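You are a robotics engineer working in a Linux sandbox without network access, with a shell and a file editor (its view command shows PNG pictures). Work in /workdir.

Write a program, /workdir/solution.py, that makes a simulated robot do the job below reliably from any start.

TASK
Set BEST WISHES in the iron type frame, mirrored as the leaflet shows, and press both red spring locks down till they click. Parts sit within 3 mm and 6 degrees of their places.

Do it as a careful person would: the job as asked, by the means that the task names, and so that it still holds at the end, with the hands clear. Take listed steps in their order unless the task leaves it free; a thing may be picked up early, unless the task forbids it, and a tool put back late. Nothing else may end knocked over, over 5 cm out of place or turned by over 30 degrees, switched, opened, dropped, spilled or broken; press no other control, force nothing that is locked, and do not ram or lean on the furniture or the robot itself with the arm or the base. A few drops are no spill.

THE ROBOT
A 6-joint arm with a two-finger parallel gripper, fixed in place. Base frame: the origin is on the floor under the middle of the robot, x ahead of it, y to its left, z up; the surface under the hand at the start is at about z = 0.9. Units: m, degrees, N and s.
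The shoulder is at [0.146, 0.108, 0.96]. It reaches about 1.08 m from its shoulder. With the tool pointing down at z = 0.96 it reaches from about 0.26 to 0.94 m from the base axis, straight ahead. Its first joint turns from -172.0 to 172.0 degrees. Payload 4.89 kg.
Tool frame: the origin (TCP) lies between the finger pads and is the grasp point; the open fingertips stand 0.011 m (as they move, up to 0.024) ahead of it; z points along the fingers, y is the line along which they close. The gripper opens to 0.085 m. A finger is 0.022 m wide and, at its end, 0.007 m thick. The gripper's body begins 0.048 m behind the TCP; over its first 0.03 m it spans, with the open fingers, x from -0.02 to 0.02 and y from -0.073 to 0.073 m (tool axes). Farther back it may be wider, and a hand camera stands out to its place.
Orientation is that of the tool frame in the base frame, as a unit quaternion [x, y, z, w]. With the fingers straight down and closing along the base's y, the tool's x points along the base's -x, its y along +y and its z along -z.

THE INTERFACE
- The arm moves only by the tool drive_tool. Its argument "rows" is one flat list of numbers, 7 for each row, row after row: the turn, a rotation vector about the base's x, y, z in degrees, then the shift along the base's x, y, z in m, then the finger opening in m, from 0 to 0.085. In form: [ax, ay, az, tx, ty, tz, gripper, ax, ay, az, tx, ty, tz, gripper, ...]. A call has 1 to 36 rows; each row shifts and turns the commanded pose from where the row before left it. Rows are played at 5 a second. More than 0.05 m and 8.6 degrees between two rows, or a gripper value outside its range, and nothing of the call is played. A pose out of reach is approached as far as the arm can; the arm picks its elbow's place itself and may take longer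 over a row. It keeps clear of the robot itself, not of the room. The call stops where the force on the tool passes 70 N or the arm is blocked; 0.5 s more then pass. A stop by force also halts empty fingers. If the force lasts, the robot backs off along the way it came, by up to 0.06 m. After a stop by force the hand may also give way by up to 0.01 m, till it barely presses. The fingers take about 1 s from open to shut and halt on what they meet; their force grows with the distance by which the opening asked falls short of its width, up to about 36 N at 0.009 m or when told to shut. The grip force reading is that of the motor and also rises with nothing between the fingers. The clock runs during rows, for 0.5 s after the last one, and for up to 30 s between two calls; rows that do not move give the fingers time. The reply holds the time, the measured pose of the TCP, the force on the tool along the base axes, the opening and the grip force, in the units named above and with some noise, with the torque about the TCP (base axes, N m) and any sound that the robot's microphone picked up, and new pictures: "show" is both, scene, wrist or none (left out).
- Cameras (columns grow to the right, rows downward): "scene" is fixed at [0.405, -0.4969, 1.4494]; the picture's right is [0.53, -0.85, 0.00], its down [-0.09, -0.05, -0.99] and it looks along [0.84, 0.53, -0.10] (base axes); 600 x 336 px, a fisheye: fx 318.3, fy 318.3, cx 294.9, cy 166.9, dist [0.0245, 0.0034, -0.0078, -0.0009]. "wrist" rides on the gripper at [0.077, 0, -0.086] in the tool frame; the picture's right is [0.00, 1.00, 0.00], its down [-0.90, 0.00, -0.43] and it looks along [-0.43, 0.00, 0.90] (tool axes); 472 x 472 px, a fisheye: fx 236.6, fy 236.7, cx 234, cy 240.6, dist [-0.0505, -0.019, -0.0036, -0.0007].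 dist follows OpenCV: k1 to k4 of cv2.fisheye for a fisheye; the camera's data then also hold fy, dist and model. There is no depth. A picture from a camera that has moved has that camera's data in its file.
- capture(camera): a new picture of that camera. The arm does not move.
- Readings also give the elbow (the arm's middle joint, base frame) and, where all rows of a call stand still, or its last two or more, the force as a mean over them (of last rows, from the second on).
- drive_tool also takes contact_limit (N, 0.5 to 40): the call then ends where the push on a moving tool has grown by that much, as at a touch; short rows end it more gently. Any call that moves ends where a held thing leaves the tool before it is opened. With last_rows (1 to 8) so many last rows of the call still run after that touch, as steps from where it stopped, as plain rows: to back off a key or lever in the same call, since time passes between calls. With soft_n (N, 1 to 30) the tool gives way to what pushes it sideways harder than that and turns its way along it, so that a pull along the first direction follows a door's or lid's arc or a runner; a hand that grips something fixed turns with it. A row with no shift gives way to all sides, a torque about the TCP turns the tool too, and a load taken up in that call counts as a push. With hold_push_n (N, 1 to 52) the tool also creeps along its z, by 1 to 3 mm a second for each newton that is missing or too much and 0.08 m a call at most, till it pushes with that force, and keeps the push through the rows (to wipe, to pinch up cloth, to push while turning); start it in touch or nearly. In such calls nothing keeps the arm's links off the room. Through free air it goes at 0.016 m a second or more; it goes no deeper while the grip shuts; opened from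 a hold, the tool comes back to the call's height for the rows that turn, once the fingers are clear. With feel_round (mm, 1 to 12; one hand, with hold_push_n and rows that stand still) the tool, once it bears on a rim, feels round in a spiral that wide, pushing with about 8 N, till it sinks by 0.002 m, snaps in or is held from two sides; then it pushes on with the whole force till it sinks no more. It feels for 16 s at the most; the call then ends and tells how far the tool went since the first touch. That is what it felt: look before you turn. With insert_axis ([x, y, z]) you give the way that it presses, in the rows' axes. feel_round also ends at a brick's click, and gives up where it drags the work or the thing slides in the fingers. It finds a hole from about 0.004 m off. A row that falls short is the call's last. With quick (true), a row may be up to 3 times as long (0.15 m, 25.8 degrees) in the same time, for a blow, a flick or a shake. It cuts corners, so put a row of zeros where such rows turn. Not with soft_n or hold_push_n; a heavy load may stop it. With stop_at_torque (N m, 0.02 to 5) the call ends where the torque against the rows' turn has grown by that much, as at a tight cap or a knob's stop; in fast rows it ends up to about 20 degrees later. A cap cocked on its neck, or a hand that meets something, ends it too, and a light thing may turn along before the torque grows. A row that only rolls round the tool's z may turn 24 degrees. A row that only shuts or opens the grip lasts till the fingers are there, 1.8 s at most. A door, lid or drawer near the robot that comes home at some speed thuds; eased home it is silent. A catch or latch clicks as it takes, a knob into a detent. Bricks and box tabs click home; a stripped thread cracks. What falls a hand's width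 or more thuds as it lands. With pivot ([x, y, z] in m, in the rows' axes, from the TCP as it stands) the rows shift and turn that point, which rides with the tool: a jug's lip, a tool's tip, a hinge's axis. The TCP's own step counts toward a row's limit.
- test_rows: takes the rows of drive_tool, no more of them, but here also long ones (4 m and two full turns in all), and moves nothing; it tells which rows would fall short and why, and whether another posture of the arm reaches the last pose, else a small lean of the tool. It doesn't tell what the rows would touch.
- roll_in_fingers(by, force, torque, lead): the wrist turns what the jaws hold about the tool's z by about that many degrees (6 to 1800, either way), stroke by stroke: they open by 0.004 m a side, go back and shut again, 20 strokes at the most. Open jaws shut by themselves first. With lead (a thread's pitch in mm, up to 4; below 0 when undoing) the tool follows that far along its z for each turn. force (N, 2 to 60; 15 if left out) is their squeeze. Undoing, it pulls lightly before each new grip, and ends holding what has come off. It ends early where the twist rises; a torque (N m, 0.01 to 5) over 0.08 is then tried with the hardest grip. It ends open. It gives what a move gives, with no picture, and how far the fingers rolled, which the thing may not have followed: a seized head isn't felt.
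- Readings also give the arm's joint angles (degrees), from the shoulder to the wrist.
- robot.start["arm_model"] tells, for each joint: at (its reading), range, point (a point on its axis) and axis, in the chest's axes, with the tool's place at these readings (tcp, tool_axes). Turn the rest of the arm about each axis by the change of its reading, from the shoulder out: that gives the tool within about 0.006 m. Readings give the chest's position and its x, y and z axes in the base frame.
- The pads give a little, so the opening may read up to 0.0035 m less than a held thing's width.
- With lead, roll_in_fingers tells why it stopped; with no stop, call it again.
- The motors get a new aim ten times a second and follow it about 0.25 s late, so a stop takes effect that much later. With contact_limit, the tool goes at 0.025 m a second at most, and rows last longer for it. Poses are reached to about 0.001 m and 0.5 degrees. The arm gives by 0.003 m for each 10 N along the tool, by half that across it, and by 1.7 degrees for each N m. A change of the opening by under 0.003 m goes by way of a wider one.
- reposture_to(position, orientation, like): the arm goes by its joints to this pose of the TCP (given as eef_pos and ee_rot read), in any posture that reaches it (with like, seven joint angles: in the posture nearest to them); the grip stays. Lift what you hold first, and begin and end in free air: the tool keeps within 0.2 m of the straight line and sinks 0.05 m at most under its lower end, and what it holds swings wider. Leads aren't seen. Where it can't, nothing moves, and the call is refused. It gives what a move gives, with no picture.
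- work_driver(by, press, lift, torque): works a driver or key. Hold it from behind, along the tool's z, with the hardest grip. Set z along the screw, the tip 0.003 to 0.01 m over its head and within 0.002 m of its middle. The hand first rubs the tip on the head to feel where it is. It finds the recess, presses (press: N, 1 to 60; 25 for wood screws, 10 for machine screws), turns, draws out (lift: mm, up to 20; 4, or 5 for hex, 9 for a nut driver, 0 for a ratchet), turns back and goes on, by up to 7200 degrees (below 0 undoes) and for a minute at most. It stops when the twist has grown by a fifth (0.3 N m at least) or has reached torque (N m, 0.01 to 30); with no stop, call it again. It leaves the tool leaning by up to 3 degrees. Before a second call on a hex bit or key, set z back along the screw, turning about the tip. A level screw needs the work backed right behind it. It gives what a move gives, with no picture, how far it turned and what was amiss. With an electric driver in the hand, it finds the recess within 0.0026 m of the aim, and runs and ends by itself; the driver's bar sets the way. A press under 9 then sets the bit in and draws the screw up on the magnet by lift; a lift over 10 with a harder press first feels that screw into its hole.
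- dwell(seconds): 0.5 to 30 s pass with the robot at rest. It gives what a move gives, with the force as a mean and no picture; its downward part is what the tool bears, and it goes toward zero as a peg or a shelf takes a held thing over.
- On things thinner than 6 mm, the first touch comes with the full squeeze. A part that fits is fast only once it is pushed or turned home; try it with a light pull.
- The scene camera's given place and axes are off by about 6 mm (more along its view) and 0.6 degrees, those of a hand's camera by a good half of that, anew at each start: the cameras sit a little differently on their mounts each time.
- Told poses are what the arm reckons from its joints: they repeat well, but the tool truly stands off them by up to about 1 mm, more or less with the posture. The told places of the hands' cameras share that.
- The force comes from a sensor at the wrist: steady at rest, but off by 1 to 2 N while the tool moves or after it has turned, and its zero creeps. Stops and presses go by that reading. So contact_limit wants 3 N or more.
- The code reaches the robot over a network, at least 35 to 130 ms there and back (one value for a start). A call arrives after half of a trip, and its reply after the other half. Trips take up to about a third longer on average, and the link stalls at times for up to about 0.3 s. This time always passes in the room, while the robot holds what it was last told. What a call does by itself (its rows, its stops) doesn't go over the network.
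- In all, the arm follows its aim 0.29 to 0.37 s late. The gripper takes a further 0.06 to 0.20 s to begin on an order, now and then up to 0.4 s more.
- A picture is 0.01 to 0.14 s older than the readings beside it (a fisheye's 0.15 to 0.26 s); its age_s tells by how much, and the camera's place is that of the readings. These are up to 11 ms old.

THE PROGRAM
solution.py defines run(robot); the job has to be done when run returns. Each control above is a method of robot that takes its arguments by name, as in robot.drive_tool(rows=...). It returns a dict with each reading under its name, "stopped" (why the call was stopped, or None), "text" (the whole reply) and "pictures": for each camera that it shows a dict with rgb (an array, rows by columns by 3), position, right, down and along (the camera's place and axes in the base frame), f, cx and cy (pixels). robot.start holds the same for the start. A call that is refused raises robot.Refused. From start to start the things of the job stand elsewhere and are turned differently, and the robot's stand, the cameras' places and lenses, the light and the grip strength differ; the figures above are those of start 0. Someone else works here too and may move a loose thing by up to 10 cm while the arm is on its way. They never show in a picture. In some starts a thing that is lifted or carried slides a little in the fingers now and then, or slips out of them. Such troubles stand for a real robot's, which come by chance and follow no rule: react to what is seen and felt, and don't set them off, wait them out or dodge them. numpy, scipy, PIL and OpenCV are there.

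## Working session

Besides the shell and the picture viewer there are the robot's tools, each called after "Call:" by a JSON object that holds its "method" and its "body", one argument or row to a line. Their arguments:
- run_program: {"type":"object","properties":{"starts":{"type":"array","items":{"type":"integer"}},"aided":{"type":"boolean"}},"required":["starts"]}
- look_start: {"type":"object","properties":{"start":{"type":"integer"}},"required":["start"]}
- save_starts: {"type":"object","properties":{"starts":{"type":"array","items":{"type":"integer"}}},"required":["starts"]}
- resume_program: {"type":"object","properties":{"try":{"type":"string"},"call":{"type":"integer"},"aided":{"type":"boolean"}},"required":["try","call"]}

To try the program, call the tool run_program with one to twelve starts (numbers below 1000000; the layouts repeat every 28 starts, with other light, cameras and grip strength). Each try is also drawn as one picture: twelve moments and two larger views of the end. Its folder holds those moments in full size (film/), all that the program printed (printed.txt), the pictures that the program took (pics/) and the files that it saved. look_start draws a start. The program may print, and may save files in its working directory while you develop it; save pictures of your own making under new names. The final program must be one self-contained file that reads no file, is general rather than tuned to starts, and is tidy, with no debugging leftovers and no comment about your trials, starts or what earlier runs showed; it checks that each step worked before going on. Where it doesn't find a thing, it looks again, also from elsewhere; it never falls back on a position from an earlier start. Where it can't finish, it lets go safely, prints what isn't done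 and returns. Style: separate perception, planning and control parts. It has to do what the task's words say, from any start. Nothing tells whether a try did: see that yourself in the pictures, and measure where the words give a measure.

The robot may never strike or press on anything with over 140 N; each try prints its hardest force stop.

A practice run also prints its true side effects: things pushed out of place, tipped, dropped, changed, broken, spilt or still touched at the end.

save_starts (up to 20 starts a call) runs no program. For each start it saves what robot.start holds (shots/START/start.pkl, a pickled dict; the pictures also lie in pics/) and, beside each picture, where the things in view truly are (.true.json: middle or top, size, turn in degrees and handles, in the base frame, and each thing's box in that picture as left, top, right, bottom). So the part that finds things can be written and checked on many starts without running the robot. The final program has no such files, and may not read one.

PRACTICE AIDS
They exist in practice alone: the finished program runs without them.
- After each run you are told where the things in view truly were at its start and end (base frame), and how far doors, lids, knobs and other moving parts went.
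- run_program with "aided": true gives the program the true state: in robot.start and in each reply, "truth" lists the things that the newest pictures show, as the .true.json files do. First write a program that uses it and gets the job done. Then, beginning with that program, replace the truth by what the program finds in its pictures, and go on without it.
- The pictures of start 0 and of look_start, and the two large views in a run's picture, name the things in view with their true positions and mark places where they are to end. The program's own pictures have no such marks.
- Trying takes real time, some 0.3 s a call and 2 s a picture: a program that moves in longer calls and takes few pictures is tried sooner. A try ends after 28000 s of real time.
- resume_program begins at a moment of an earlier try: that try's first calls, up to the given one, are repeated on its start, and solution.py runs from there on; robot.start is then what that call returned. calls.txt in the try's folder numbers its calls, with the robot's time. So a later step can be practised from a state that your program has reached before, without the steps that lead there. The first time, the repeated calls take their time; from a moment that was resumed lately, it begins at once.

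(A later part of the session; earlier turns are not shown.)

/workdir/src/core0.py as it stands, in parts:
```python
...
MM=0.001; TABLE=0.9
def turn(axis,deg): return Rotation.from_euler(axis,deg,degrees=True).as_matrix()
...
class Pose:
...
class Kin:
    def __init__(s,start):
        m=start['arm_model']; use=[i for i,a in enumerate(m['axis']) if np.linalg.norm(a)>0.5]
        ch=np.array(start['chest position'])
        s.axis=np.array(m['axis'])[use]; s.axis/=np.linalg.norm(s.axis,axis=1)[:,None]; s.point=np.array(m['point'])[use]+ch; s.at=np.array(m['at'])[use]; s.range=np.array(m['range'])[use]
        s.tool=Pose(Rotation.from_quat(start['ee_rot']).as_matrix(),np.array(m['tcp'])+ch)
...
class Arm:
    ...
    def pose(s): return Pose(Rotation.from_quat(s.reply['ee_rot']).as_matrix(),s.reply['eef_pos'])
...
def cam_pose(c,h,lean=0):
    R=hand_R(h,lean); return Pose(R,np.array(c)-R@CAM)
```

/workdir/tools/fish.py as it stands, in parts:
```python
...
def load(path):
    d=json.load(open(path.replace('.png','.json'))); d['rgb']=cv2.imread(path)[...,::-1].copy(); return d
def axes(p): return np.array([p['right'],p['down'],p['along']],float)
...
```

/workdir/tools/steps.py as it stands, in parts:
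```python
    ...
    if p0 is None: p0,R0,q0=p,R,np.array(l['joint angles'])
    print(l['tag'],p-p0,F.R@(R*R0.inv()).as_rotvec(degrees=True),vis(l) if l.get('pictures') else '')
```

```bash
cd /workdir; python3 - <<'E'
import sys; sys.path.insert(0,'tools'); sys.path.insert(0,'src')
from core0 import *
np.set_printoptions(suppress=True,linewidth=200,precision=2,floatmode='fixed')
D=pickle.load(open('runs/006_start18/log.pkl','rb')); L=D['log']
F=Pose(turn('z',-135),[0.612,-0.145,0.9]); c=cam_pose(F([-0.06,0,0.15]),-135).t.copy()
for l in L[:93]:
    t=l['tag']
    if t[0]=='s': d=np.zeros(3); d[t[1]]=0.25*MM*t[2]; c+=F.R@d
    if t[0]=='b': c+=F.R@np.array([0,0.25,0])*MM*(1 if t[2]<2 else -1)
    p=np.array(l['eef_pos'])
    if t[0]!='r': print(t,c*1000,p*1000,(p-c)*1000,'%.2f'%(np.linalg.norm(p-c)*1000),l['joint angles'])
E
```

```text
0 [ 599.98 -157.02  964.00] [ 599.50 -156.60  963.90] [-0.48  0.42 -0.10] 0.65 [-30.0, 12.5, 0.0, 103.1, 115.7, 90.0, 104.9]
('s', 0, 1) [ 599.80 -157.20  964.00] [ 599.50 -156.60  964.00] [-0.30  0.60 -0.00] 0.67 [-30.0, 12.5, 0.0, 103.1, 115.6, 90.0, 104.8]
('s', 0, 1) [ 599.63 -157.37  964.00] [ 599.30 -157.60  964.10] [-0.33 -0.23  0.10] 0.41 [-30.1, 12.5, 0.0, 103.1, 115.6, 90.0, 104.7]
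('s', 0, 1) [ 599.45 -157.55  964.00] [ 599.30 -157.60  964.10] [-0.15 -0.05  0.10] 0.19 [-30.1, 12.5, 0.0, 103.1, 115.6, 90.0, 104.7]
('s', 0, 1) [ 599.27 -157.73  964.00] [ 598.30 -157.30  963.90] [-0.97  0.43 -0.10] 1.07 [-30.1, 12.3, 0.0, 103.3, 115.7, 90.0, 104.7]
('s', 0, 1) [ 599.10 -157.90  964.00] [ 598.10 -158.30  964.10] [-1.00 -0.40  0.10] 1.08 [-30.2, 12.3, 0.0, 103.3, 115.7, 90.0, 104.6]
('s', 0, 1) [ 598.92 -158.08  964.00] [ 598.10 -158.30  964.10] [-0.82 -0.22  0.10] 0.85 [-30.2, 12.3, 0.0, 103.3, 115.7, 90.0, 104.6]
('s', 0, 1) [ 598.74 -158.26  964.00] [ 598.00 -158.30  964.10] [-0.74 -0.04  0.10] 0.75 [-30.2, 12.3, 0.0, 103.3, 115.7, 90.0, 104.6]
('s', 0, 1) [ 598.56 -158.44  964.00] [ 598.10 -158.30  964.10] [-0.46  0.14  0.10] 0.49 [-30.2, 12.3, 0.0, 103.3, 115.7, 90.0, 104.6]
('s', 0, -1) [ 598.74 -158.26  964.00] [ 598.00 -158.30  964.10] [-0.74 -0.04  0.10] 0.75 [-30.2, 12.3, 0.0, 103.3, 115.7, 90.0, 104.6]
('s', 0, -1) [ 598.92 -158.08  964.00] [ 598.10 -158.30  964.10] [-0.82 -0.22  0.10] 0.85 [-30.2, 12.3, 0.0, 103.3, 115.7, 90.0, 104.6]
('s', 0, -1) [ 599.10 -157.90  964.00] [ 598.10 -158.30  964.10] [-1.00 -0.40  0.10] 1.08 [-30.2, 12.3, 0.0, 103.3, 115.7, 90.0, 104.6]
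('s', 0, -1) [ 599.27 -157.73  964.00] [ 598.10 -158.30  964.10] [-1.17 -0.57  0.10] 1.31 [-30.2, 12.3, 0.0, 103.3, 115.7, 90.0, 104.6]
('s', 0, -1) [ 599.45 -157.55  964.00] [ 598.30 -157.10  964.00] [-1.15  0.45 -0.00] 1.23 [-30.1, 12.3, 0.0, 103.3, 115.7, 90.0, 104.7]
('s', 0, -1) [ 599.63 -157.37  964.00] [ 598.30 -157.10  964.00] [-1.33  0.27 -0.00] 1.35 [-30.1, 12.3, 0.0, 103.3, 115.7, 90.0, 104.7]
('s', 0, -1) [ 599.80 -157.20  964.00] [ 599.40 -157.40  963.90] [-0.40 -0.20 -0.10] 0.46 [-30.1, 12.5, 0.0, 103.1, 115.6, 90.0, 104.7]
('s', 0, -1) [ 599.98 -157.02  964.00] [ 599.40 -157.40  963.90] [-0.58 -0.38 -0.10] 0.70 [-30.1, 12.5, 0.0, 103.1, 115.6, 90.0, 104.7]
('s', 0, -1) [ 600.16 -156.84  964.00] [ 599.70 -156.60  964.00] [-0.46  0.24 -0.00] 0.52 [-30.0, 12.5, 0.0, 103.1, 115.6, 90.0, 104.8]
('s', 0, -1) [ 600.33 -156.67  964.00] [ 599.70 -156.60  964.00] [-0.63  0.07 -0.00] 0.64 [-30.0, 12.5, 0.0, 103.1, 115.6, 90.0, 104.8]
('s', 0, -1) [ 600.51 -156.49  964.00] [ 599.70 -156.70  964.00] [-0.81 -0.21 -0.00] 0.84 [-30.0, 12.5, 0.0, 103.1, 115.6, 90.0, 104.8]
('s', 0, -1) [ 600.69 -156.31  964.00] [ 599.70 -156.70  964.00] [-0.99 -0.39 -0.00] 1.06 [-30.0, 12.5, 0.0, 103.1, 115.6, 90.0, 104.8]
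('s', 0, 1) [ 600.51 -156.49  964.00] [ 599.70 -156.60  964.00] [-0.81 -0.11 -0.00] 0.82 [-30.0, 12.5, 0.0, 103.1, 115.6, 90.0, 104.8]
('s', 0, 1) [ 600.33 -156.67  964.00] [ 599.70 -156.60  964.00] [-0.63  0.07 -0.00] 0.64 [-30.0, 12.5, 0.0, 103.1, 115.6, 90.0, 104.8]
('s', 0, 1) [ 600.16 -156.84  964.00] [ 599.70 -156.70  964.00] [-0.46  0.14 -0.00] 0.48 [-30.0, 12.5, 0.0, 103.1, 115.6, 90.0, 104.8]
('s', 0, 1) [ 599.98 -157.02  964.00] [ 599.70 -156.60  964.00] [-0.28  0.42 -0.00] 0.51 [-30.0, 12.5, 0.0, 103.1, 115.6, 90.0, 104.8]
('s', 1, 1) [ 600.16 -157.20  964.00] [ 599.70 -156.60  964.00] [-0.46  0.60 -0.00] 0.75 [-30.0, 12.5, 0.0, 103.1, 115.6, 90.0, 104.8]
('s', 1, 1) [ 600.33 -157.37  964.00] [ 599.30 -157.60  963.90] [-1.03 -0.23 -0.10] 1.06 [-30.1, 12.5, 0.0, 103.1, 115.6, 90.0, 104.7]
('s', 1, 1) [ 600.51 -157.55  964.00] [ 599.30 -157.60  963.90] [-1.21 -0.05 -0.10] 1.21 [-30.1, 12.5, 0.0, 103.1, 115.6, 90.0, 104.7]
('s', 1, 1) [ 600.69 -157.73  964.00] [ 600.20 -157.80  964.00] [-0.49 -0.07 -0.00] 0.49 [-30.0, 12.6, 0.0, 102.9, 115.6, 90.0, 104.8]
('s', 1, 1) [ 600.86 -157.90  964.00] [ 600.20 -157.80  964.00] [-0.66  0.10 -0.00] 0.67 [-30.0, 12.6, 0.0, 102.9, 115.6, 90.0, 104.8]
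('s', 1, 1) [ 601.04 -158.08  964.00] [ 600.20 -157.80  964.00] [-0.84  0.28 -0.00] 0.89 [-30.0, 12.6, 0.0, 102.9, 115.6, 90.0, 104.8]
('s', 1, 1) [ 601.22 -158.26  964.00] [ 600.20 -157.80  964.00] [-1.02  0.46 -0.00] 1.12 [-30.0, 12.6, 0.0, 102.9, 115.6, 90.0, 104.8]
('s', 1, 1) [ 601.39 -158.44  964.00] [ 601.30 -157.80  964.00] [-0.09  0.64 -0.00] 0.64 [-30.0, 12.7, 0.0, 102.8, 115.6, 90.0, 104.8]
('s', 1, -1) [ 601.22 -158.26  964.00] [ 601.20 -157.80  964.00] [-0.02  0.46 -0.00] 0.46 [-30.0, 12.7, 0.0, 102.8, 115.6, 90.0, 104.8]
('s', 1, -1) [ 601.04 -158.08  964.00] [ 600.30 -158.00  963.80] [-0.74  0.08 -0.20] 0.77 [-30.0, 12.6, 0.0, 102.9, 115.6, 90.0, 104.8]
('s', 1, -1) [ 600.86 -157.90  964.00] [ 600.30 -158.00  963.80] [-0.56 -0.10 -0.20] 0.61 [-30.0, 12.6, 0.0, 102.9, 115.6, 90.0, 104.8]
('s', 1, -1) [ 600.69 -157.73  964.00] [ 600.30 -158.00  963.80] [-0.39 -0.27 -0.20] 0.51 [-30.0, 12.6, 0.0, 102.9, 115.6, 90.0, 104.8]
('s', 1, -1) [ 600.51 -157.55  964.00] [ 600.30 -158.00  963.80] [-0.21 -0.45 -0.20] 0.53 [-30.0, 12.6, 0.0, 102.9, 115.6, 90.0, 104.8]
('s', 1, -1) [ 600.33 -157.37  964.00] [ 599.20 -157.40  964.10] [-1.13 -0.03  0.10] 1.14 [-30.1, 12.5, 0.0, 103.1, 115.7, 90.0, 104.7]
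('s', 1, -1) [ 600.16 -157.20  964.00] [ 599.30 -157.40  964.10] [-0.86 -0.20  0.10] 0.89 [-30.1, 12.5, 0.0, 103.1, 115.6, 90.0, 104.7]
('s', 1, -1) [ 599.98 -157.02  964.00] [ 599.20 -157.40  964.10] [-0.78 -0.38  0.10] 0.87 [-30.1, 12.5, 0.0, 103.1, 115.6, 90.0, 104.7]
('s', 1, -1) [ 599.80 -156.84  964.00] [ 599.70 -156.50  964.00] [-0.10  0.34 -0.00] 0.36 [-30.0, 12.5, 0.0, 103.1, 115.6, 90.0, 104.8]
('s', 1, -1) [ 599.63 -156.67  964.00] [ 598.80 -156.50  964.00] [-0.83  0.17 -0.00] 0.84 [-30.0, 12.3, 0.0, 103.3, 115.7, 90.0, 104.8]
('s', 1, -1) [ 599.45 -156.49  964.00] [ 598.80 -156.50  963.90] [-0.65 -0.01 -0.10] 0.66 [-30.0, 12.3, 0.0, 103.3, 115.7, 90.0, 104.8]
('s', 1, -1) [ 599.27 -156.31  964.00] [ 598.80 -156.50  964.00] [-0.47 -0.19 -0.00] 0.51 [-30.0, 12.3, 0.0, 103.3, 115.7, 90.0, 104.8]
('s', 1, 1) [ 599.45 -156.49  964.00] [ 598.80 -156.50  964.00] [-0.65 -0.01 -0.00] 0.65 [-30.0, 12.3, 0.0, 103.3, 115.7, 90.0, 104.8]
('s', 1, 1) [ 599.63 -156.67  964.00] [ 598.80 -156.50  964.00] [-0.83  0.17 -0.00] 0.84 [-30.0, 12.3, 0.0, 103.3, 115.7, 90.0, 104.8]
('s', 1, 1) [ 599.80 -156.84  964.00] [ 598.80 -156.50  964.00] [-1.00  0.34 -0.00] 1.06 [-30.0, 12.3, 0.0, 103.3, 115.7, 90.0, 104.8]
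('s', 1, 1) [ 599.98 -157.02  964.00] [ 599.60 -156.60  964.20] [-0.38  0.42  0.20] 0.60 [-30.0, 12.5, 0.0, 103.1, 115.6, 90.0, 104.8]
('b', [3, 0, 0], 0) [ 600.16 -157.20  964.00] [ 599.40 -157.40  963.70] [-0.76 -0.20 -0.30] 0.84 [-30.1, 12.5, 0.0, 103.1, 115.6, 90.0, 104.8]
('b', [3, 0, 0], 1) [ 600.33 -157.37  964.00] [ 599.30 -157.40  963.70] [-1.03 -0.03 -0.30] 1.08 [-30.1, 12.5, 0.0, 103.1, 115.7, 90.0, 104.8]
('b', [3, 0, 0], 2) [ 600.16 -157.20  964.00] [ 599.20 -157.30  963.70] [-0.96 -0.10 -0.30] 1.01 [-30.1, 12.4, 0.0, 103.1, 115.6, 90.0, 104.8]
('b', [3, 0, 0], 3) [ 599.98 -157.02  964.00] [ 599.20 -157.20  963.70] [-0.78 -0.18 -0.30] 0.85 [-30.0, 12.4, 0.0, 103.1, 115.7, 90.0, 104.8]
('b', [-3, 0, 0], 0) [ 600.16 -157.20  964.00] [ 599.10 -157.20  963.60] [-1.06 -0.00 -0.40] 1.13 [-30.1, 12.4, 0.0, 103.2, 115.7, 90.0, 104.7]
('b', [-3, 0, 0], 1) [ 600.33 -157.37  964.00] [ 600.00 -157.70  963.90] [-0.33 -0.33 -0.10] 0.48 [-30.0, 12.5, 0.0, 103.0, 115.6, 90.0, 104.8]
('b', [-3, 0, 0], 2) [ 600.16 -157.20  964.00] [ 599.80 -157.70  963.80] [-0.36 -0.50 -0.20] 0.65 [-30.1, 12.5, 0.0, 103.0, 115.7, 90.0, 104.7]
('b', [-3, 0, 0], 3) [ 599.98 -157.02  964.00] [ 599.00 -156.50  963.80] [-0.98  0.52 -0.20] 1.13 [-30.0, 12.4, 0.0, 103.2, 115.7, 90.0, 104.8]
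('b', [0, 3, 0], 0) [ 600.16 -157.20  964.00] [ 600.00 -157.80  963.70] [-0.16 -0.60 -0.30] 0.69 [-30.1, 12.5, 0.0, 103.0, 115.6, 90.0, 104.8]
('b', [0, 3, 0], 1) [ 600.33 -157.37  964.00] [ 600.00 -157.70  963.60] [-0.33 -0.33 -0.40] 0.61 [-30.1, 12.5, 0.0, 103.0, 115.6, 90.0, 104.8]
('b', [0, 3, 0], 2) [ 600.16 -157.20  964.00] [ 600.00 -157.70  963.70] [-0.16 -0.50 -0.30] 0.61 [-30.0, 12.5, 0.0, 103.0, 115.6, 90.0, 104.8]
('b', [0, 3, 0], 3) [ 599.98 -157.02  964.00] [ 599.00 -156.90  964.10] [-0.98  0.12  0.10] 0.99 [-30.0, 12.4, 0.0, 103.2, 115.7, 90.0, 104.8]
('b', [0, -3, 0], 0) [ 600.16 -157.20  964.00] [ 599.00 -156.80  964.00] [-1.16  0.40 -0.00] 1.22 [-30.0, 12.4, 0.0, 103.2, 115.7, 90.0, 104.8]
('b', [0, -3, 0], 1) [ 600.33 -157.37  964.00] [ 600.10 -157.10  963.90] [-0.23  0.27 -0.10] 0.37 [-30.0, 12.5, 0.0, 103.0, 115.6, 90.0, 104.8]
('b', [0, -3, 0], 2) [ 600.16 -157.20  964.00] [ 600.00 -156.80  963.80] [-0.16  0.40 -0.20] 0.47 [-30.0, 12.5, 0.0, 103.1, 115.6, 90.0, 104.8]
('b', [0, -3, 0], 3) [ 599.98 -157.02  964.00] [ 599.00 -156.70  963.70] [-0.98  0.32 -0.30] 1.07 [-30.0, 12.4, 0.0, 103.2, 115.7, 90.0, 104.8]
('b', [0, 0, 5], 0) [ 600.16 -157.20  964.00] [ 599.80 -156.90  963.70] [-0.36  0.30 -0.30] 0.55 [-30.0, 12.5, 0.0, 103.1, 115.7, 90.0, 104.8]
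('b', [0, 0, 5], 1) [ 600.33 -157.37  964.00] [ 599.70 -156.80  963.90] [-0.63  0.57 -0.10] 0.86 [-30.0, 12.5, 0.0, 103.1, 115.6, 90.0, 104.8]
('b', [0, 0, 5], 2) [ 600.16 -157.20  964.00] [ 599.70 -156.80  963.60] [-0.46  0.40 -0.40] 0.73 [-30.0, 12.5, 0.0, 103.1, 115.7, 90.0, 104.8]
('b', [0, 0, 5], 3) [ 599.98 -157.02  964.00] [ 599.60 -156.70  963.90] [-0.38  0.32 -0.10] 0.51 [-30.0, 12.5, 0.0, 103.1, 115.6, 90.0, 104.8]
```

```bash
cd /workdir; python3 - <<'E'
import sys; sys.path.insert(0,'tools'); sys.path.insert(0,'src')
from fish import *
import pickle
rows=[]
for s,k in ((0,4),(12,0),(1,2),(6,6)):
    L=[l for l in pickle.load(open(f'runs/005_start{s}/log.pkl','rb'))['log'] if l['tag']=='survey']
    p=L[k]['pictures']['wrist']; im=p['rgb'][::-1,::-1].astype(float)
    w=np.log((im[...,0]+4)/(im[...,2]+4)); d=im[...,0]-im[...,2]
    g=lambda a,lo,hi: np.repeat(np.clip((a-lo)/(hi-lo)*255,0,255)[...,None],3,2)
    rows.append(np.hstack([im[...,::-1],g(w,-0.2,0.9),g(d,-20,120)])[130:])
cv2.imwrite('v/a.png',np.vstack(rows).astype(np.uint8))
for t in L[0]['truth']+L[6]['truth']:
    if 'leaf' in t['name']: print(t)
E
```

```text
{'name': 'type setting leaflet', 'centre': [0.817, -0.513, 1.033], 'size': [0.42, 0.193, 0.265], 'yaw': -135.0, 'tilt': 0, 'foot_top_z': [0.9, 1.165]}
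```

View /workdir/v/a.png

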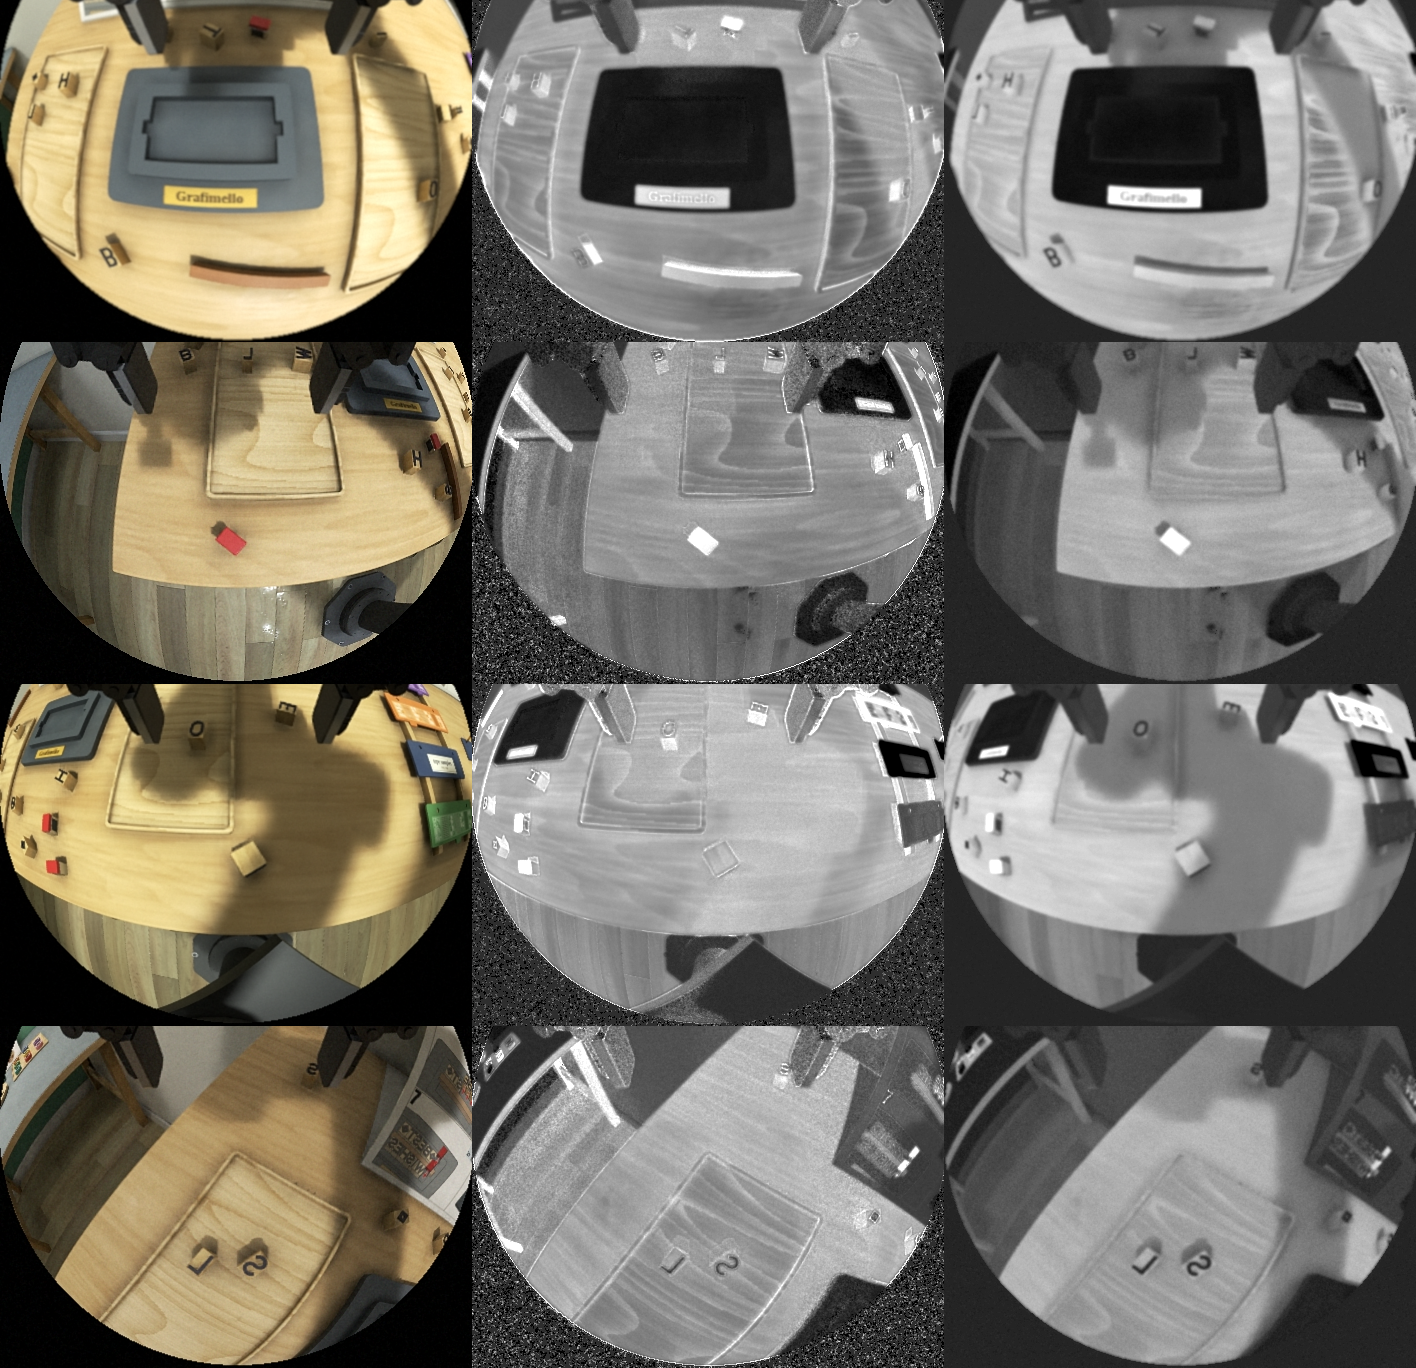

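```bash
cd /workdir; cat > src/a_geometry.py <<'E'
# ----------------------------------------------------------------------------
# Geometry. Lengths are in millimetres and angles in degrees throughout.
# ----------------------------------------------------------------------------

UP = np.array([0.0, 0.0, 1.0])


def turn(vector):
    """The rotation matrix of a rotation vector."""
    return cv2.Rodrigues(np.radians(np.asarray(vector, float)))[0]


def turn_vector(matrix):
    return Rotation.from_matrix(matrix).as_rotvec(degrees=True)


def wrap(angle):
    return (angle + 180.0) % 360.0 - 180.0


def bearing(vector):
    return float(np.degrees(np.arctan2(vector[1], vector[0])))


def unit(vectors):
    return vectors / np.maximum(np.linalg.norm(vectors, axis=-1, keepdims=True), 1e-9)


def lattice(*axes):
    """All combinations of the given coordinates, as rows."""
    return np.stack(np.meshgrid(*axes, indexing="ij"), -1).reshape(-1, len(axes)).astype(float)


class Pose:
    """A rigid placement; called on points, it maps them into its parent's axes."""

    def __init__(self, rotation=None, position=(0, 0, 0)):
        self.R = np.eye(3) if rotation is None else np.array(rotation, float)
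        self.t = np.array(position, float)

    @staticmethod
    def level(position, yaw=0.0):
        return Pose(turn(UP * yaw), position)

    def __mul__(self, other):
        return Pose(self.R @ other.R, self(other.t))

    def __call__(self, points):
        return np.asarray(points, float) @ self.R.T + self.t

    def inverse(self):
        return Pose(self.R.T, -self.R.T @ self.t)

    def moved(self, shift, spin=(0, 0, 0)):
        """Shifted along the parent's axes, and turned about them where it stands."""
        return Pose(turn(spin) @ self.R, self.t + shift)

    @property
    def yaw(self):
        return bearing(self.R[:, 0])
E
cat > src/b_view.py <<'E'
# ----------------------------------------------------------------------------
# Perception
# ----------------------------------------------------------------------------

def tool_pose(reply):
    return Pose(Rotation.from_quat(reply["ee_rot"]).as_matrix(), 1000 * np.array(reply["eef_pos"]))


class View:
    """One picture of the wrist camera and the place that it was taken from."""

    def __init__(self, reply, mount=None):
        self.picture = picture = reply["pictures"]["wrist"]
        self.tool = tool_pose(reply)
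        self.opening = 1000 * reply["grip_width"]
        self.told_axes = np.array([picture[k] for k in ("right", "down", "along")], float).T
        self.rgb = np.asarray(picture["rgb"], np.float32)
        self.maps = {}
        told_offset = (1000 * np.array(picture["position"]) - self.tool.t) @ self.told_axes
        self.remount(np.r_[told_offset, 0, 0, 0] if mount is None else mount)

    def remount(self, mount):
        """Set the camera's offset from the TCP and its twist against its told axes."""
        self.mount = mount
        self.camera = Pose(self.told_axes, self.tool.t) * Pose(turn(mount[3:]), mount[:3])

    def project(self, points):
        local = (np.asarray(points, float) - self.camera.t) @ self.camera.R
        radius = np.maximum(np.hypot(local[..., 0], local[..., 1]), 1e-9)
        angle = np.minimum(np.arctan2(radius, local[..., 2]), 1.3)
        scale = angle * np.polyval([*self.picture["dist"][::-1], 1], angle * angle) / radius
        return np.stack([self.picture["cx"] + self.picture["f"] * scale * local[..., 0],
                         self.picture["cy"] + self.picture["fy"] * scale * local[..., 1]], -1)

    def feature(self, name):
        if name not in self.maps:
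            red, green, blue = np.moveaxis(self.rgb + 4, 2, 0)
            self.maps[name] = np.ascontiguousarray({
                "light": lambda: (red + green) / 2,
                "wood": lambda: red - blue,
                "warmth": lambda: np.log(red / blue),
                "red": lambda: red - green,
                "redness": lambda: np.log(red / green),
                "clear": self.unmasked}[name](), np.float32)
        return self.maps[name]

    def unmasked(self):
        """1 where the picture shows the room, 0 on the hand and outside the lens's circle."""
        mask = np.zeros(self.rgb.shape[:2], np.uint8)
        centre = int(self.picture["cx"]), int(self.picture["cy"])
        cv2.circle(mask, centre, min(mask.shape) // 2 - 10, 1, -1)
        for low, high in hand_boxes(self.opening)[:-2]:
            pixels = self.project(self.tool(box_points(low, high, 15)))
            cv2.fillConvexPoly(mask, cv2.convexHull(np.round(pixels).astype(np.int32)), 0)
        return mask

    def at_pixels(self, name, pixels):
        flat = pixels.reshape(-1, pixels.shape[-2], 2).astype(np.float32)
        method = cv2.INTER_NEAREST if name == "clear" else cv2.INTER_CUBIC
        return cv2.remap(self.feature(name), flat, None, method).reshape(pixels.shape[:-1])

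    def sample(self, name, points):
        return self.at_pixels(name, self.project(points))

    def shows(self, points):
        return self.sample("clear", np.atleast_2d(points)) > 0.5

    def edges(self, name, points, along, outward, reach, sign=1):
        """Seek, across each modelled edge point, the steepest outward rise of a feature.

        Gives the pixels found, the picture's normals there and the slopes."""
        pixels = self.project(points)
        tangent = unit(self.project(points + 0.1 * along) - pixels)
        normal = tangent[:, ::-1] * [1, -1]
        normal *= np.sign(((self.project(points + 0.1 * outward) - pixels) * normal).sum(1))[:, None]
        steps = np.arange(-reach - 2, reach + 2.01, 0.25)
        line = pixels[:, None] + steps[:, None] * normal[:, None]
        profile = np.mean([self.at_pixels(name, line + side * tangent[:, None])
                           for side in (-1.5, -0.5, 0.5, 1.5)], 0)
        slope = 4 * sign * ndimage.gaussian_filter1d(profile, 2.5, axis=1, order=1, mode="nearest")
        peak = 8 + slope[:, 8:-8].argmax(1)
        before, top, after = (slope[np.arange(len(peak)), peak + k] for k in (-1, 0, 1))
        bend = np.minimum(before - 2 * top + after, -1e-6)
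        offset = steps[peak] + 0.25 * np.clip(0.5 * (before - after) / bend, -1, 1)
        found = pixels + offset[:, None] * normal
        valid = (top >= before) & (top >= after) & (self.at_pixels("clear", found) > 0.5)
        return found, normal, np.where(valid, top, 0)


def hand_boxes(opening):
    """Boxes (low and high corner, tool axes) that hold the fingers, the body and the camera."""
    half, tip = opening / 2, fingertip_reach(opening)
    boxes = []
    for side in (-1, 1):
        for width, inner, outer, back, front in ((11, half, half + 7, 14, 0),
                                                 (11, half, half + 13, 36, 14),
                                                 (19, half + 4, half + 30, 62, 36)):
            ys = sorted((side * inner, side * outer))
            boxes.append(((-width, ys[0], tip - back), (width, ys[1], tip - front)))
    boxes.append(((-20, -66, -78), (20, 66, -44)))
    boxes.append(((-57, -45, -300), (44, 45, -78)))
    boxes.append(((44, -20, -130), (100, 20, -84)))
    return boxes


def fingertip_reach(opening):
    """How far the fingertips stand ahead of the TCP."""
    return float(np.interp(opening, (0, 20, 40, 60, 85), (23.7, 23.4, 21.7, 18.2, 11.0)))


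def box_points(low, high, spacing):
    """Points spread over the faces of a box."""
    points = lattice(*(np.linspace(a, b, 2 + int((b - a) / spacing)) for a, b in zip(low, high)))
    return points[(np.isclose(points, low) | np.isclose(points, high)).any(1)]
E
cat > src/c_frame.py <<'E'

def rim_points(half_x, half_y, z, margin, spacing=4.0):
    """Points on a level rectangle's sides, with their directions along and outward."""
    points, outward = [], []
    for side in (-1, 1):
        for x in np.linspace(margin - half_x, half_x - margin, max(2, int(2 * half_x / spacing))):
            points.append((x, side * half_y, z))
            outward.append((0, side, 0))
        for y in np.linspace(margin - half_y, half_y - margin, max(2, int(2 * half_y / spacing))):
            points.append((side * half_x, y, z))
            outward.append((side, 0, 0))
    outward = np.array(outward, float)
    return np.array(points, float), np.cross(outward, UP), outward


def search_frame(view, table):
    """The frame's rough pose from its cold plate and brass label on warm wood, and a score."""
    cell, origin = 4.0, np.r_[view.camera.t[:2], table + PLATE[2]]
    steps = cell * np.arange(-125, 126)
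    points = (origin + lattice(steps, steps, [0])).reshape(len(steps), len(steps), 3)
    warmth = np.clip(view.sample("warmth", points), -0.2, 0.7)
    warmth[~view.shows(points)] = 0.3
    best = (-1.0, None)
    window = lattice(cell * np.arange(-35, 36), cell * np.arange(-35, 36), [0])
    for yaw in range(0, 360, 5):
        x, y, _ = np.moveaxis((window @ turn(UP * yaw)).reshape(71, 71, 3), 2, 0)
        inside = ((abs(x) < PLATE[0] + 20) & (abs(y) < PLATE[1] + 20)).astype(np.float32)
        warm = (abs(x) > PLATE[0]) | (abs(y) > PLATE[1]) | ((abs(x) < 36) & (abs(y + 53.5) < 7.5))
        pattern = (warm - (warm * inside).sum() / inside.sum()) * inside
        pattern = (pattern / np.linalg.norm(pattern)).astype(np.float32)
        spread = (cv2.filter2D(warmth * warmth, -1, inside)
                  - cv2.filter2D(warmth, -1, inside) ** 2 / inside.sum())
        score = cv2.filter2D(warmth, -1, pattern) / np.sqrt(np.maximum(spread, 0.01 * inside.sum()))
        peak = np.unravel_index(score.argmax(), score.shape)
        if score[peak] > best[0]:
            best = (float(score[peak]), Pose.level(np.r_[points[peak][:2], table], yaw))
    return best[1], best[0]


def frame_edges(view, frame, reach, empty):
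    """The plate's outline, and the rim of the pocket if that is empty, as found in a view."""
    eye = frame.inverse()(view.camera.t)
    points, along, outward = rim_points(*PLATE, margin=12)
    points[((eye - points) * outward).sum(1) > 0, 2] = 0
    sets = [("wood", points, along, outward)]
    if empty:
        points, along, outward = rim_points(*POCKET, RIM, margin=3)
        use = (((eye - points) * outward).sum(1) < -12) & (abs(points[:, 1]) > NOTCH[1] + 2)
        sets.append(("light", points[use], along[use], outward[use]))
    found = []
    for name, points, along, outward in sets:
        pixels, normals, slopes = view.edges(
            name, frame(points), along @ frame.R.T, outward @ frame.R.T, reach)
        found.append(np.c_[points, pixels, normals][slopes > 4])
    return np.vstack(found)


def edge_errors(view, pose, edges):
    return ((view.project(pose(edges[:, :3])) - edges[:, 3:5]) * edges[:, 5:7]).sum(1)


def fit_frame(view, frame, reaches=(8, 3, 2)):
    """Refine the frame's pose in one view; None if its outline isn't there."""
    for reach in reaches:
        edges = frame_edges(view, frame, reach, empty=False)
        if len(edges) < 40:
            return None
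        fit = least_squares(
            lambda p: np.r_[edge_errors(view, frame.moved(p[:3], UP * p[3]), edges), 0.03 * p],
            np.zeros(4), loss="cauchy", f_scale=max(0.4, reach / 6))
        frame = frame.moved(fit.x[:3], UP * fit.x[3])
    return frame if np.mean(abs(fit.fun) < 0.7) > 0.6 else None


def calibrate(views, frame):
    """Fit the camera's mount and the empty frame's place to views from several sides."""
    mount = views[0].mount
    for reach in (10, 4, 2):
        edges = [frame_edges(view, frame, reach, empty=reach < 10) for view in views]

        def errors(p):
            placed = frame.moved(np.r_[p[6:8], 0], UP * p[8])
            for view in views:
                view.remount(mount + p[:6])
            return np.concatenate([edge_errors(v, placed, e) for v, e in zip(views, edges)] + [0.02 * p])

        fit = least_squares(errors, np.zeros(9), loss="cauchy", f_scale=max(0.4, reach / 6))
        residual = float(np.median(abs(errors(fit.x))))
        mount, frame = mount + fit.x[:6], frame.moved(np.r_[fit.x[6:8], 0], UP * fit.x[8])
    return mount, frame, residual
E
cat > src/0_head.py <<'E'
import cv2
import numpy as np
from scipy import ndimage
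from scipy.optimize import least_squares
from scipy.spatial.transform import Rotation

PLATE = (90.0, 65.0, 13.0)      # half length, half width and height of the frame's plate
POCKET = (51.0, 27.8)           # half length and half width
NOTCH = (56.4, 6.3)
RIM = 23.0
E
cat src/0_head.py src/a_geometry.py src/b_view.py src/c_frame.py > src/dev.py
cat > tools/cal.py <<'E'
import sys; sys.path.insert(0,'src')
from dev import *
import pickle,time
np.set_printoptions(suppress=True,linewidth=200,precision=2,floatmode='fixed')
for s in (0,1,6,12):
    D=pickle.load(open(f'runs/005_start{s}/log.pkl','rb')); L=D['log']
    m0=View(D['start']).mount
    t=time.time(); F,sc=search_frame(View(L[0],m0),900.); t1=time.time()
    V=[View(l,m0) for l in L if l['tag']=='calib']
    F=fit_frame(V[0],F,(20,8,3)); F.t[2]=900
    m,G,r=calibrate(V,F); print(s,sc,round(t1-t,1),round(time.time()-t1,1),m-m0,G.t,G.yaw,r)
    S=[View(l,m) for l in L if l['tag']=='survey']
    m2,G2,r=calibrate(V+S[3:6]+[S[1],S[7]],G); print('   ',m2-m0,G2.t,G2.yaw,r)
    for l in L:
        if l['tag'] in('calib','step'):
            f=fit_frame(View(l,m2),G2); print('      ',l['tag'],G2.inverse()(f.t),'%.2f'%f.yaw)
    pickle.dump((m2,G2.t,G2.yaw),open(f'runs/005_start{s}/cal.pkl','wb'))
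ims=[]
for l in (L[1],L[-3]):
    v=View(l,m2); im=v.rgb.copy()**.6*9; im[v.feature('clear')<.5,0]+=70; ims.append(im[...,::-1])
for l in pickle.load(open('runs/004_start18/log.pkl','rb'))[24:29:2]:
    v=View(l,m0); im=v.rgb.copy()**.6*9; im[v.feature('clear')<.5,0]+=70; ims.append(im[...,::-1])
cv2.imwrite('v/a.png',np.clip(np.hstack(ims),0,255).astype(np.uint8)[:,:-472])
E
python3 tools/cal.py
```

```text
0 0.8500174283981323 0.6 0.1 [ 6.07 -3.64  3.68 -0.31 -0.30  1.19] [ 753.22 -144.98  900.00] -136.19924447393313 0.1783215038905148
    [ 5.47 -3.35  3.69 -0.16  0.24  0.22] [ 753.05 -144.99  900.00] -135.0824252624974 0.197514595855265
       calib [-0.29 -0.02 -0.30] -135.03
       calib [-0.16  0.01 -0.00] -135.15
       calib [0.19 0.01 0.08] -135.14
       calib [0.01 0.10 0.08] -135.12
       step [-0.23  0.12  0.30] -135.08
       step [-0.23  0.12  0.34] -135.11
       step [0.02 0.13 0.52] -135.11
       step [-0.05  0.14  0.42] -135.12
       step [-0.05  0.14  0.42] -135.14
       step [-0.05  0.13  0.41] -135.11
       step [-0.24  0.13 -0.08] -135.07
1 0.956140398979187 0.6 0.1 [-1.53 -2.25 -3.63 -0.15  1.42 -2.48] [ 576.74 -180.44  900.00] -132.12115122182846 0.16351459055298995
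    [-0.09 -2.51 -3.76 -0.24  0.11  0.07] [ 576.85 -180.46  900.00] -134.98546694439412 0.18725761509814498
       calib [ 0.03  0.03 -0.23] -134.92
       calib [0.01 0.11 0.08] -135.01
       calib [-0.20  0.10 -0.17] -135.00
       calib [0.14 0.05 0.32] -135.00
       step [0.14 0.16 0.01] -134.97
       step [0.06 0.08 0.04] -135.01
       step [0.05 0.09 0.05] -135.00
       step [0.07 0.08 0.05] -134.99
       step [0.06 0.09 0.04] -135.01
       step [0.06 0.10 0.06] -135.00
       step [-0.03  0.14  0.26] -134.98
6 0.9274669885635376 0.6 0.1 [ 2.37  0.00  0.24 -0.08 -0.04 -0.55] [ 682.23 -285.37  900.00] -134.16548139329154 0.19433540464410912
    [ 2.62  0.36  0.40  0.05 -0.36  0.17] [ 682.17 -285.43  900.00] -134.95076019592702 0.18105467761917832
       calib [-0.25  0.00  0.06] -134.95
       calib [-0.17 -0.07 -0.03] -134.96
       calib [ 0.14  0.06 -0.12] -134.97
       calib [ 0.04  0.02 -0.36] -134.90
       step [ 0.14  0.14 -0.07] -134.95
       step [ 0.05 -0.01 -0.15] -134.98
       step [ 0.15  0.10 -0.05] -134.96
       step [ 0.08  0.02 -0.03] -134.95
       step [ 0.06  0.02 -0.11] -134.96
       step [ 0.16  0.08 -0.09] -134.97
       step [0.11 0.14 0.13] -134.97
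12 0.8452641367912292 0.6 0.1 [ 1.67  3.79 -1.71 -0.66 -5.39 11.01] [ 751.98 -147.44  900.00] -147.25814060034233 0.1400393014497054
    [-2.02  3.79 -1.70 -0.72 -0.07  0.00] [ 753.16 -145.07  900.00] -135.02094345475862 0.16727918327944574
       calib [ 0.04  0.05 -0.07] -134.98
       calib [ 0.04 -0.03  0.01] -135.00
       calib [-0.22  0.06 -0.13] -135.06
       calib [ 0.08  0.02 -0.11] -135.07
       step [ 0.26  0.32 -0.04] -135.01
       step [ 0.25  0.35 -0.16] -135.04
       step [ 0.23  0.34 -0.17] -135.05
       step [ 0.24  0.34 -0.17] -135.03
       step [ 0.24  0.34 -0.18] -135.04
       step [ 0.25  0.37 -0.18] -135.02
       step [ 0.15  0.26 -0.06] -135.03
```

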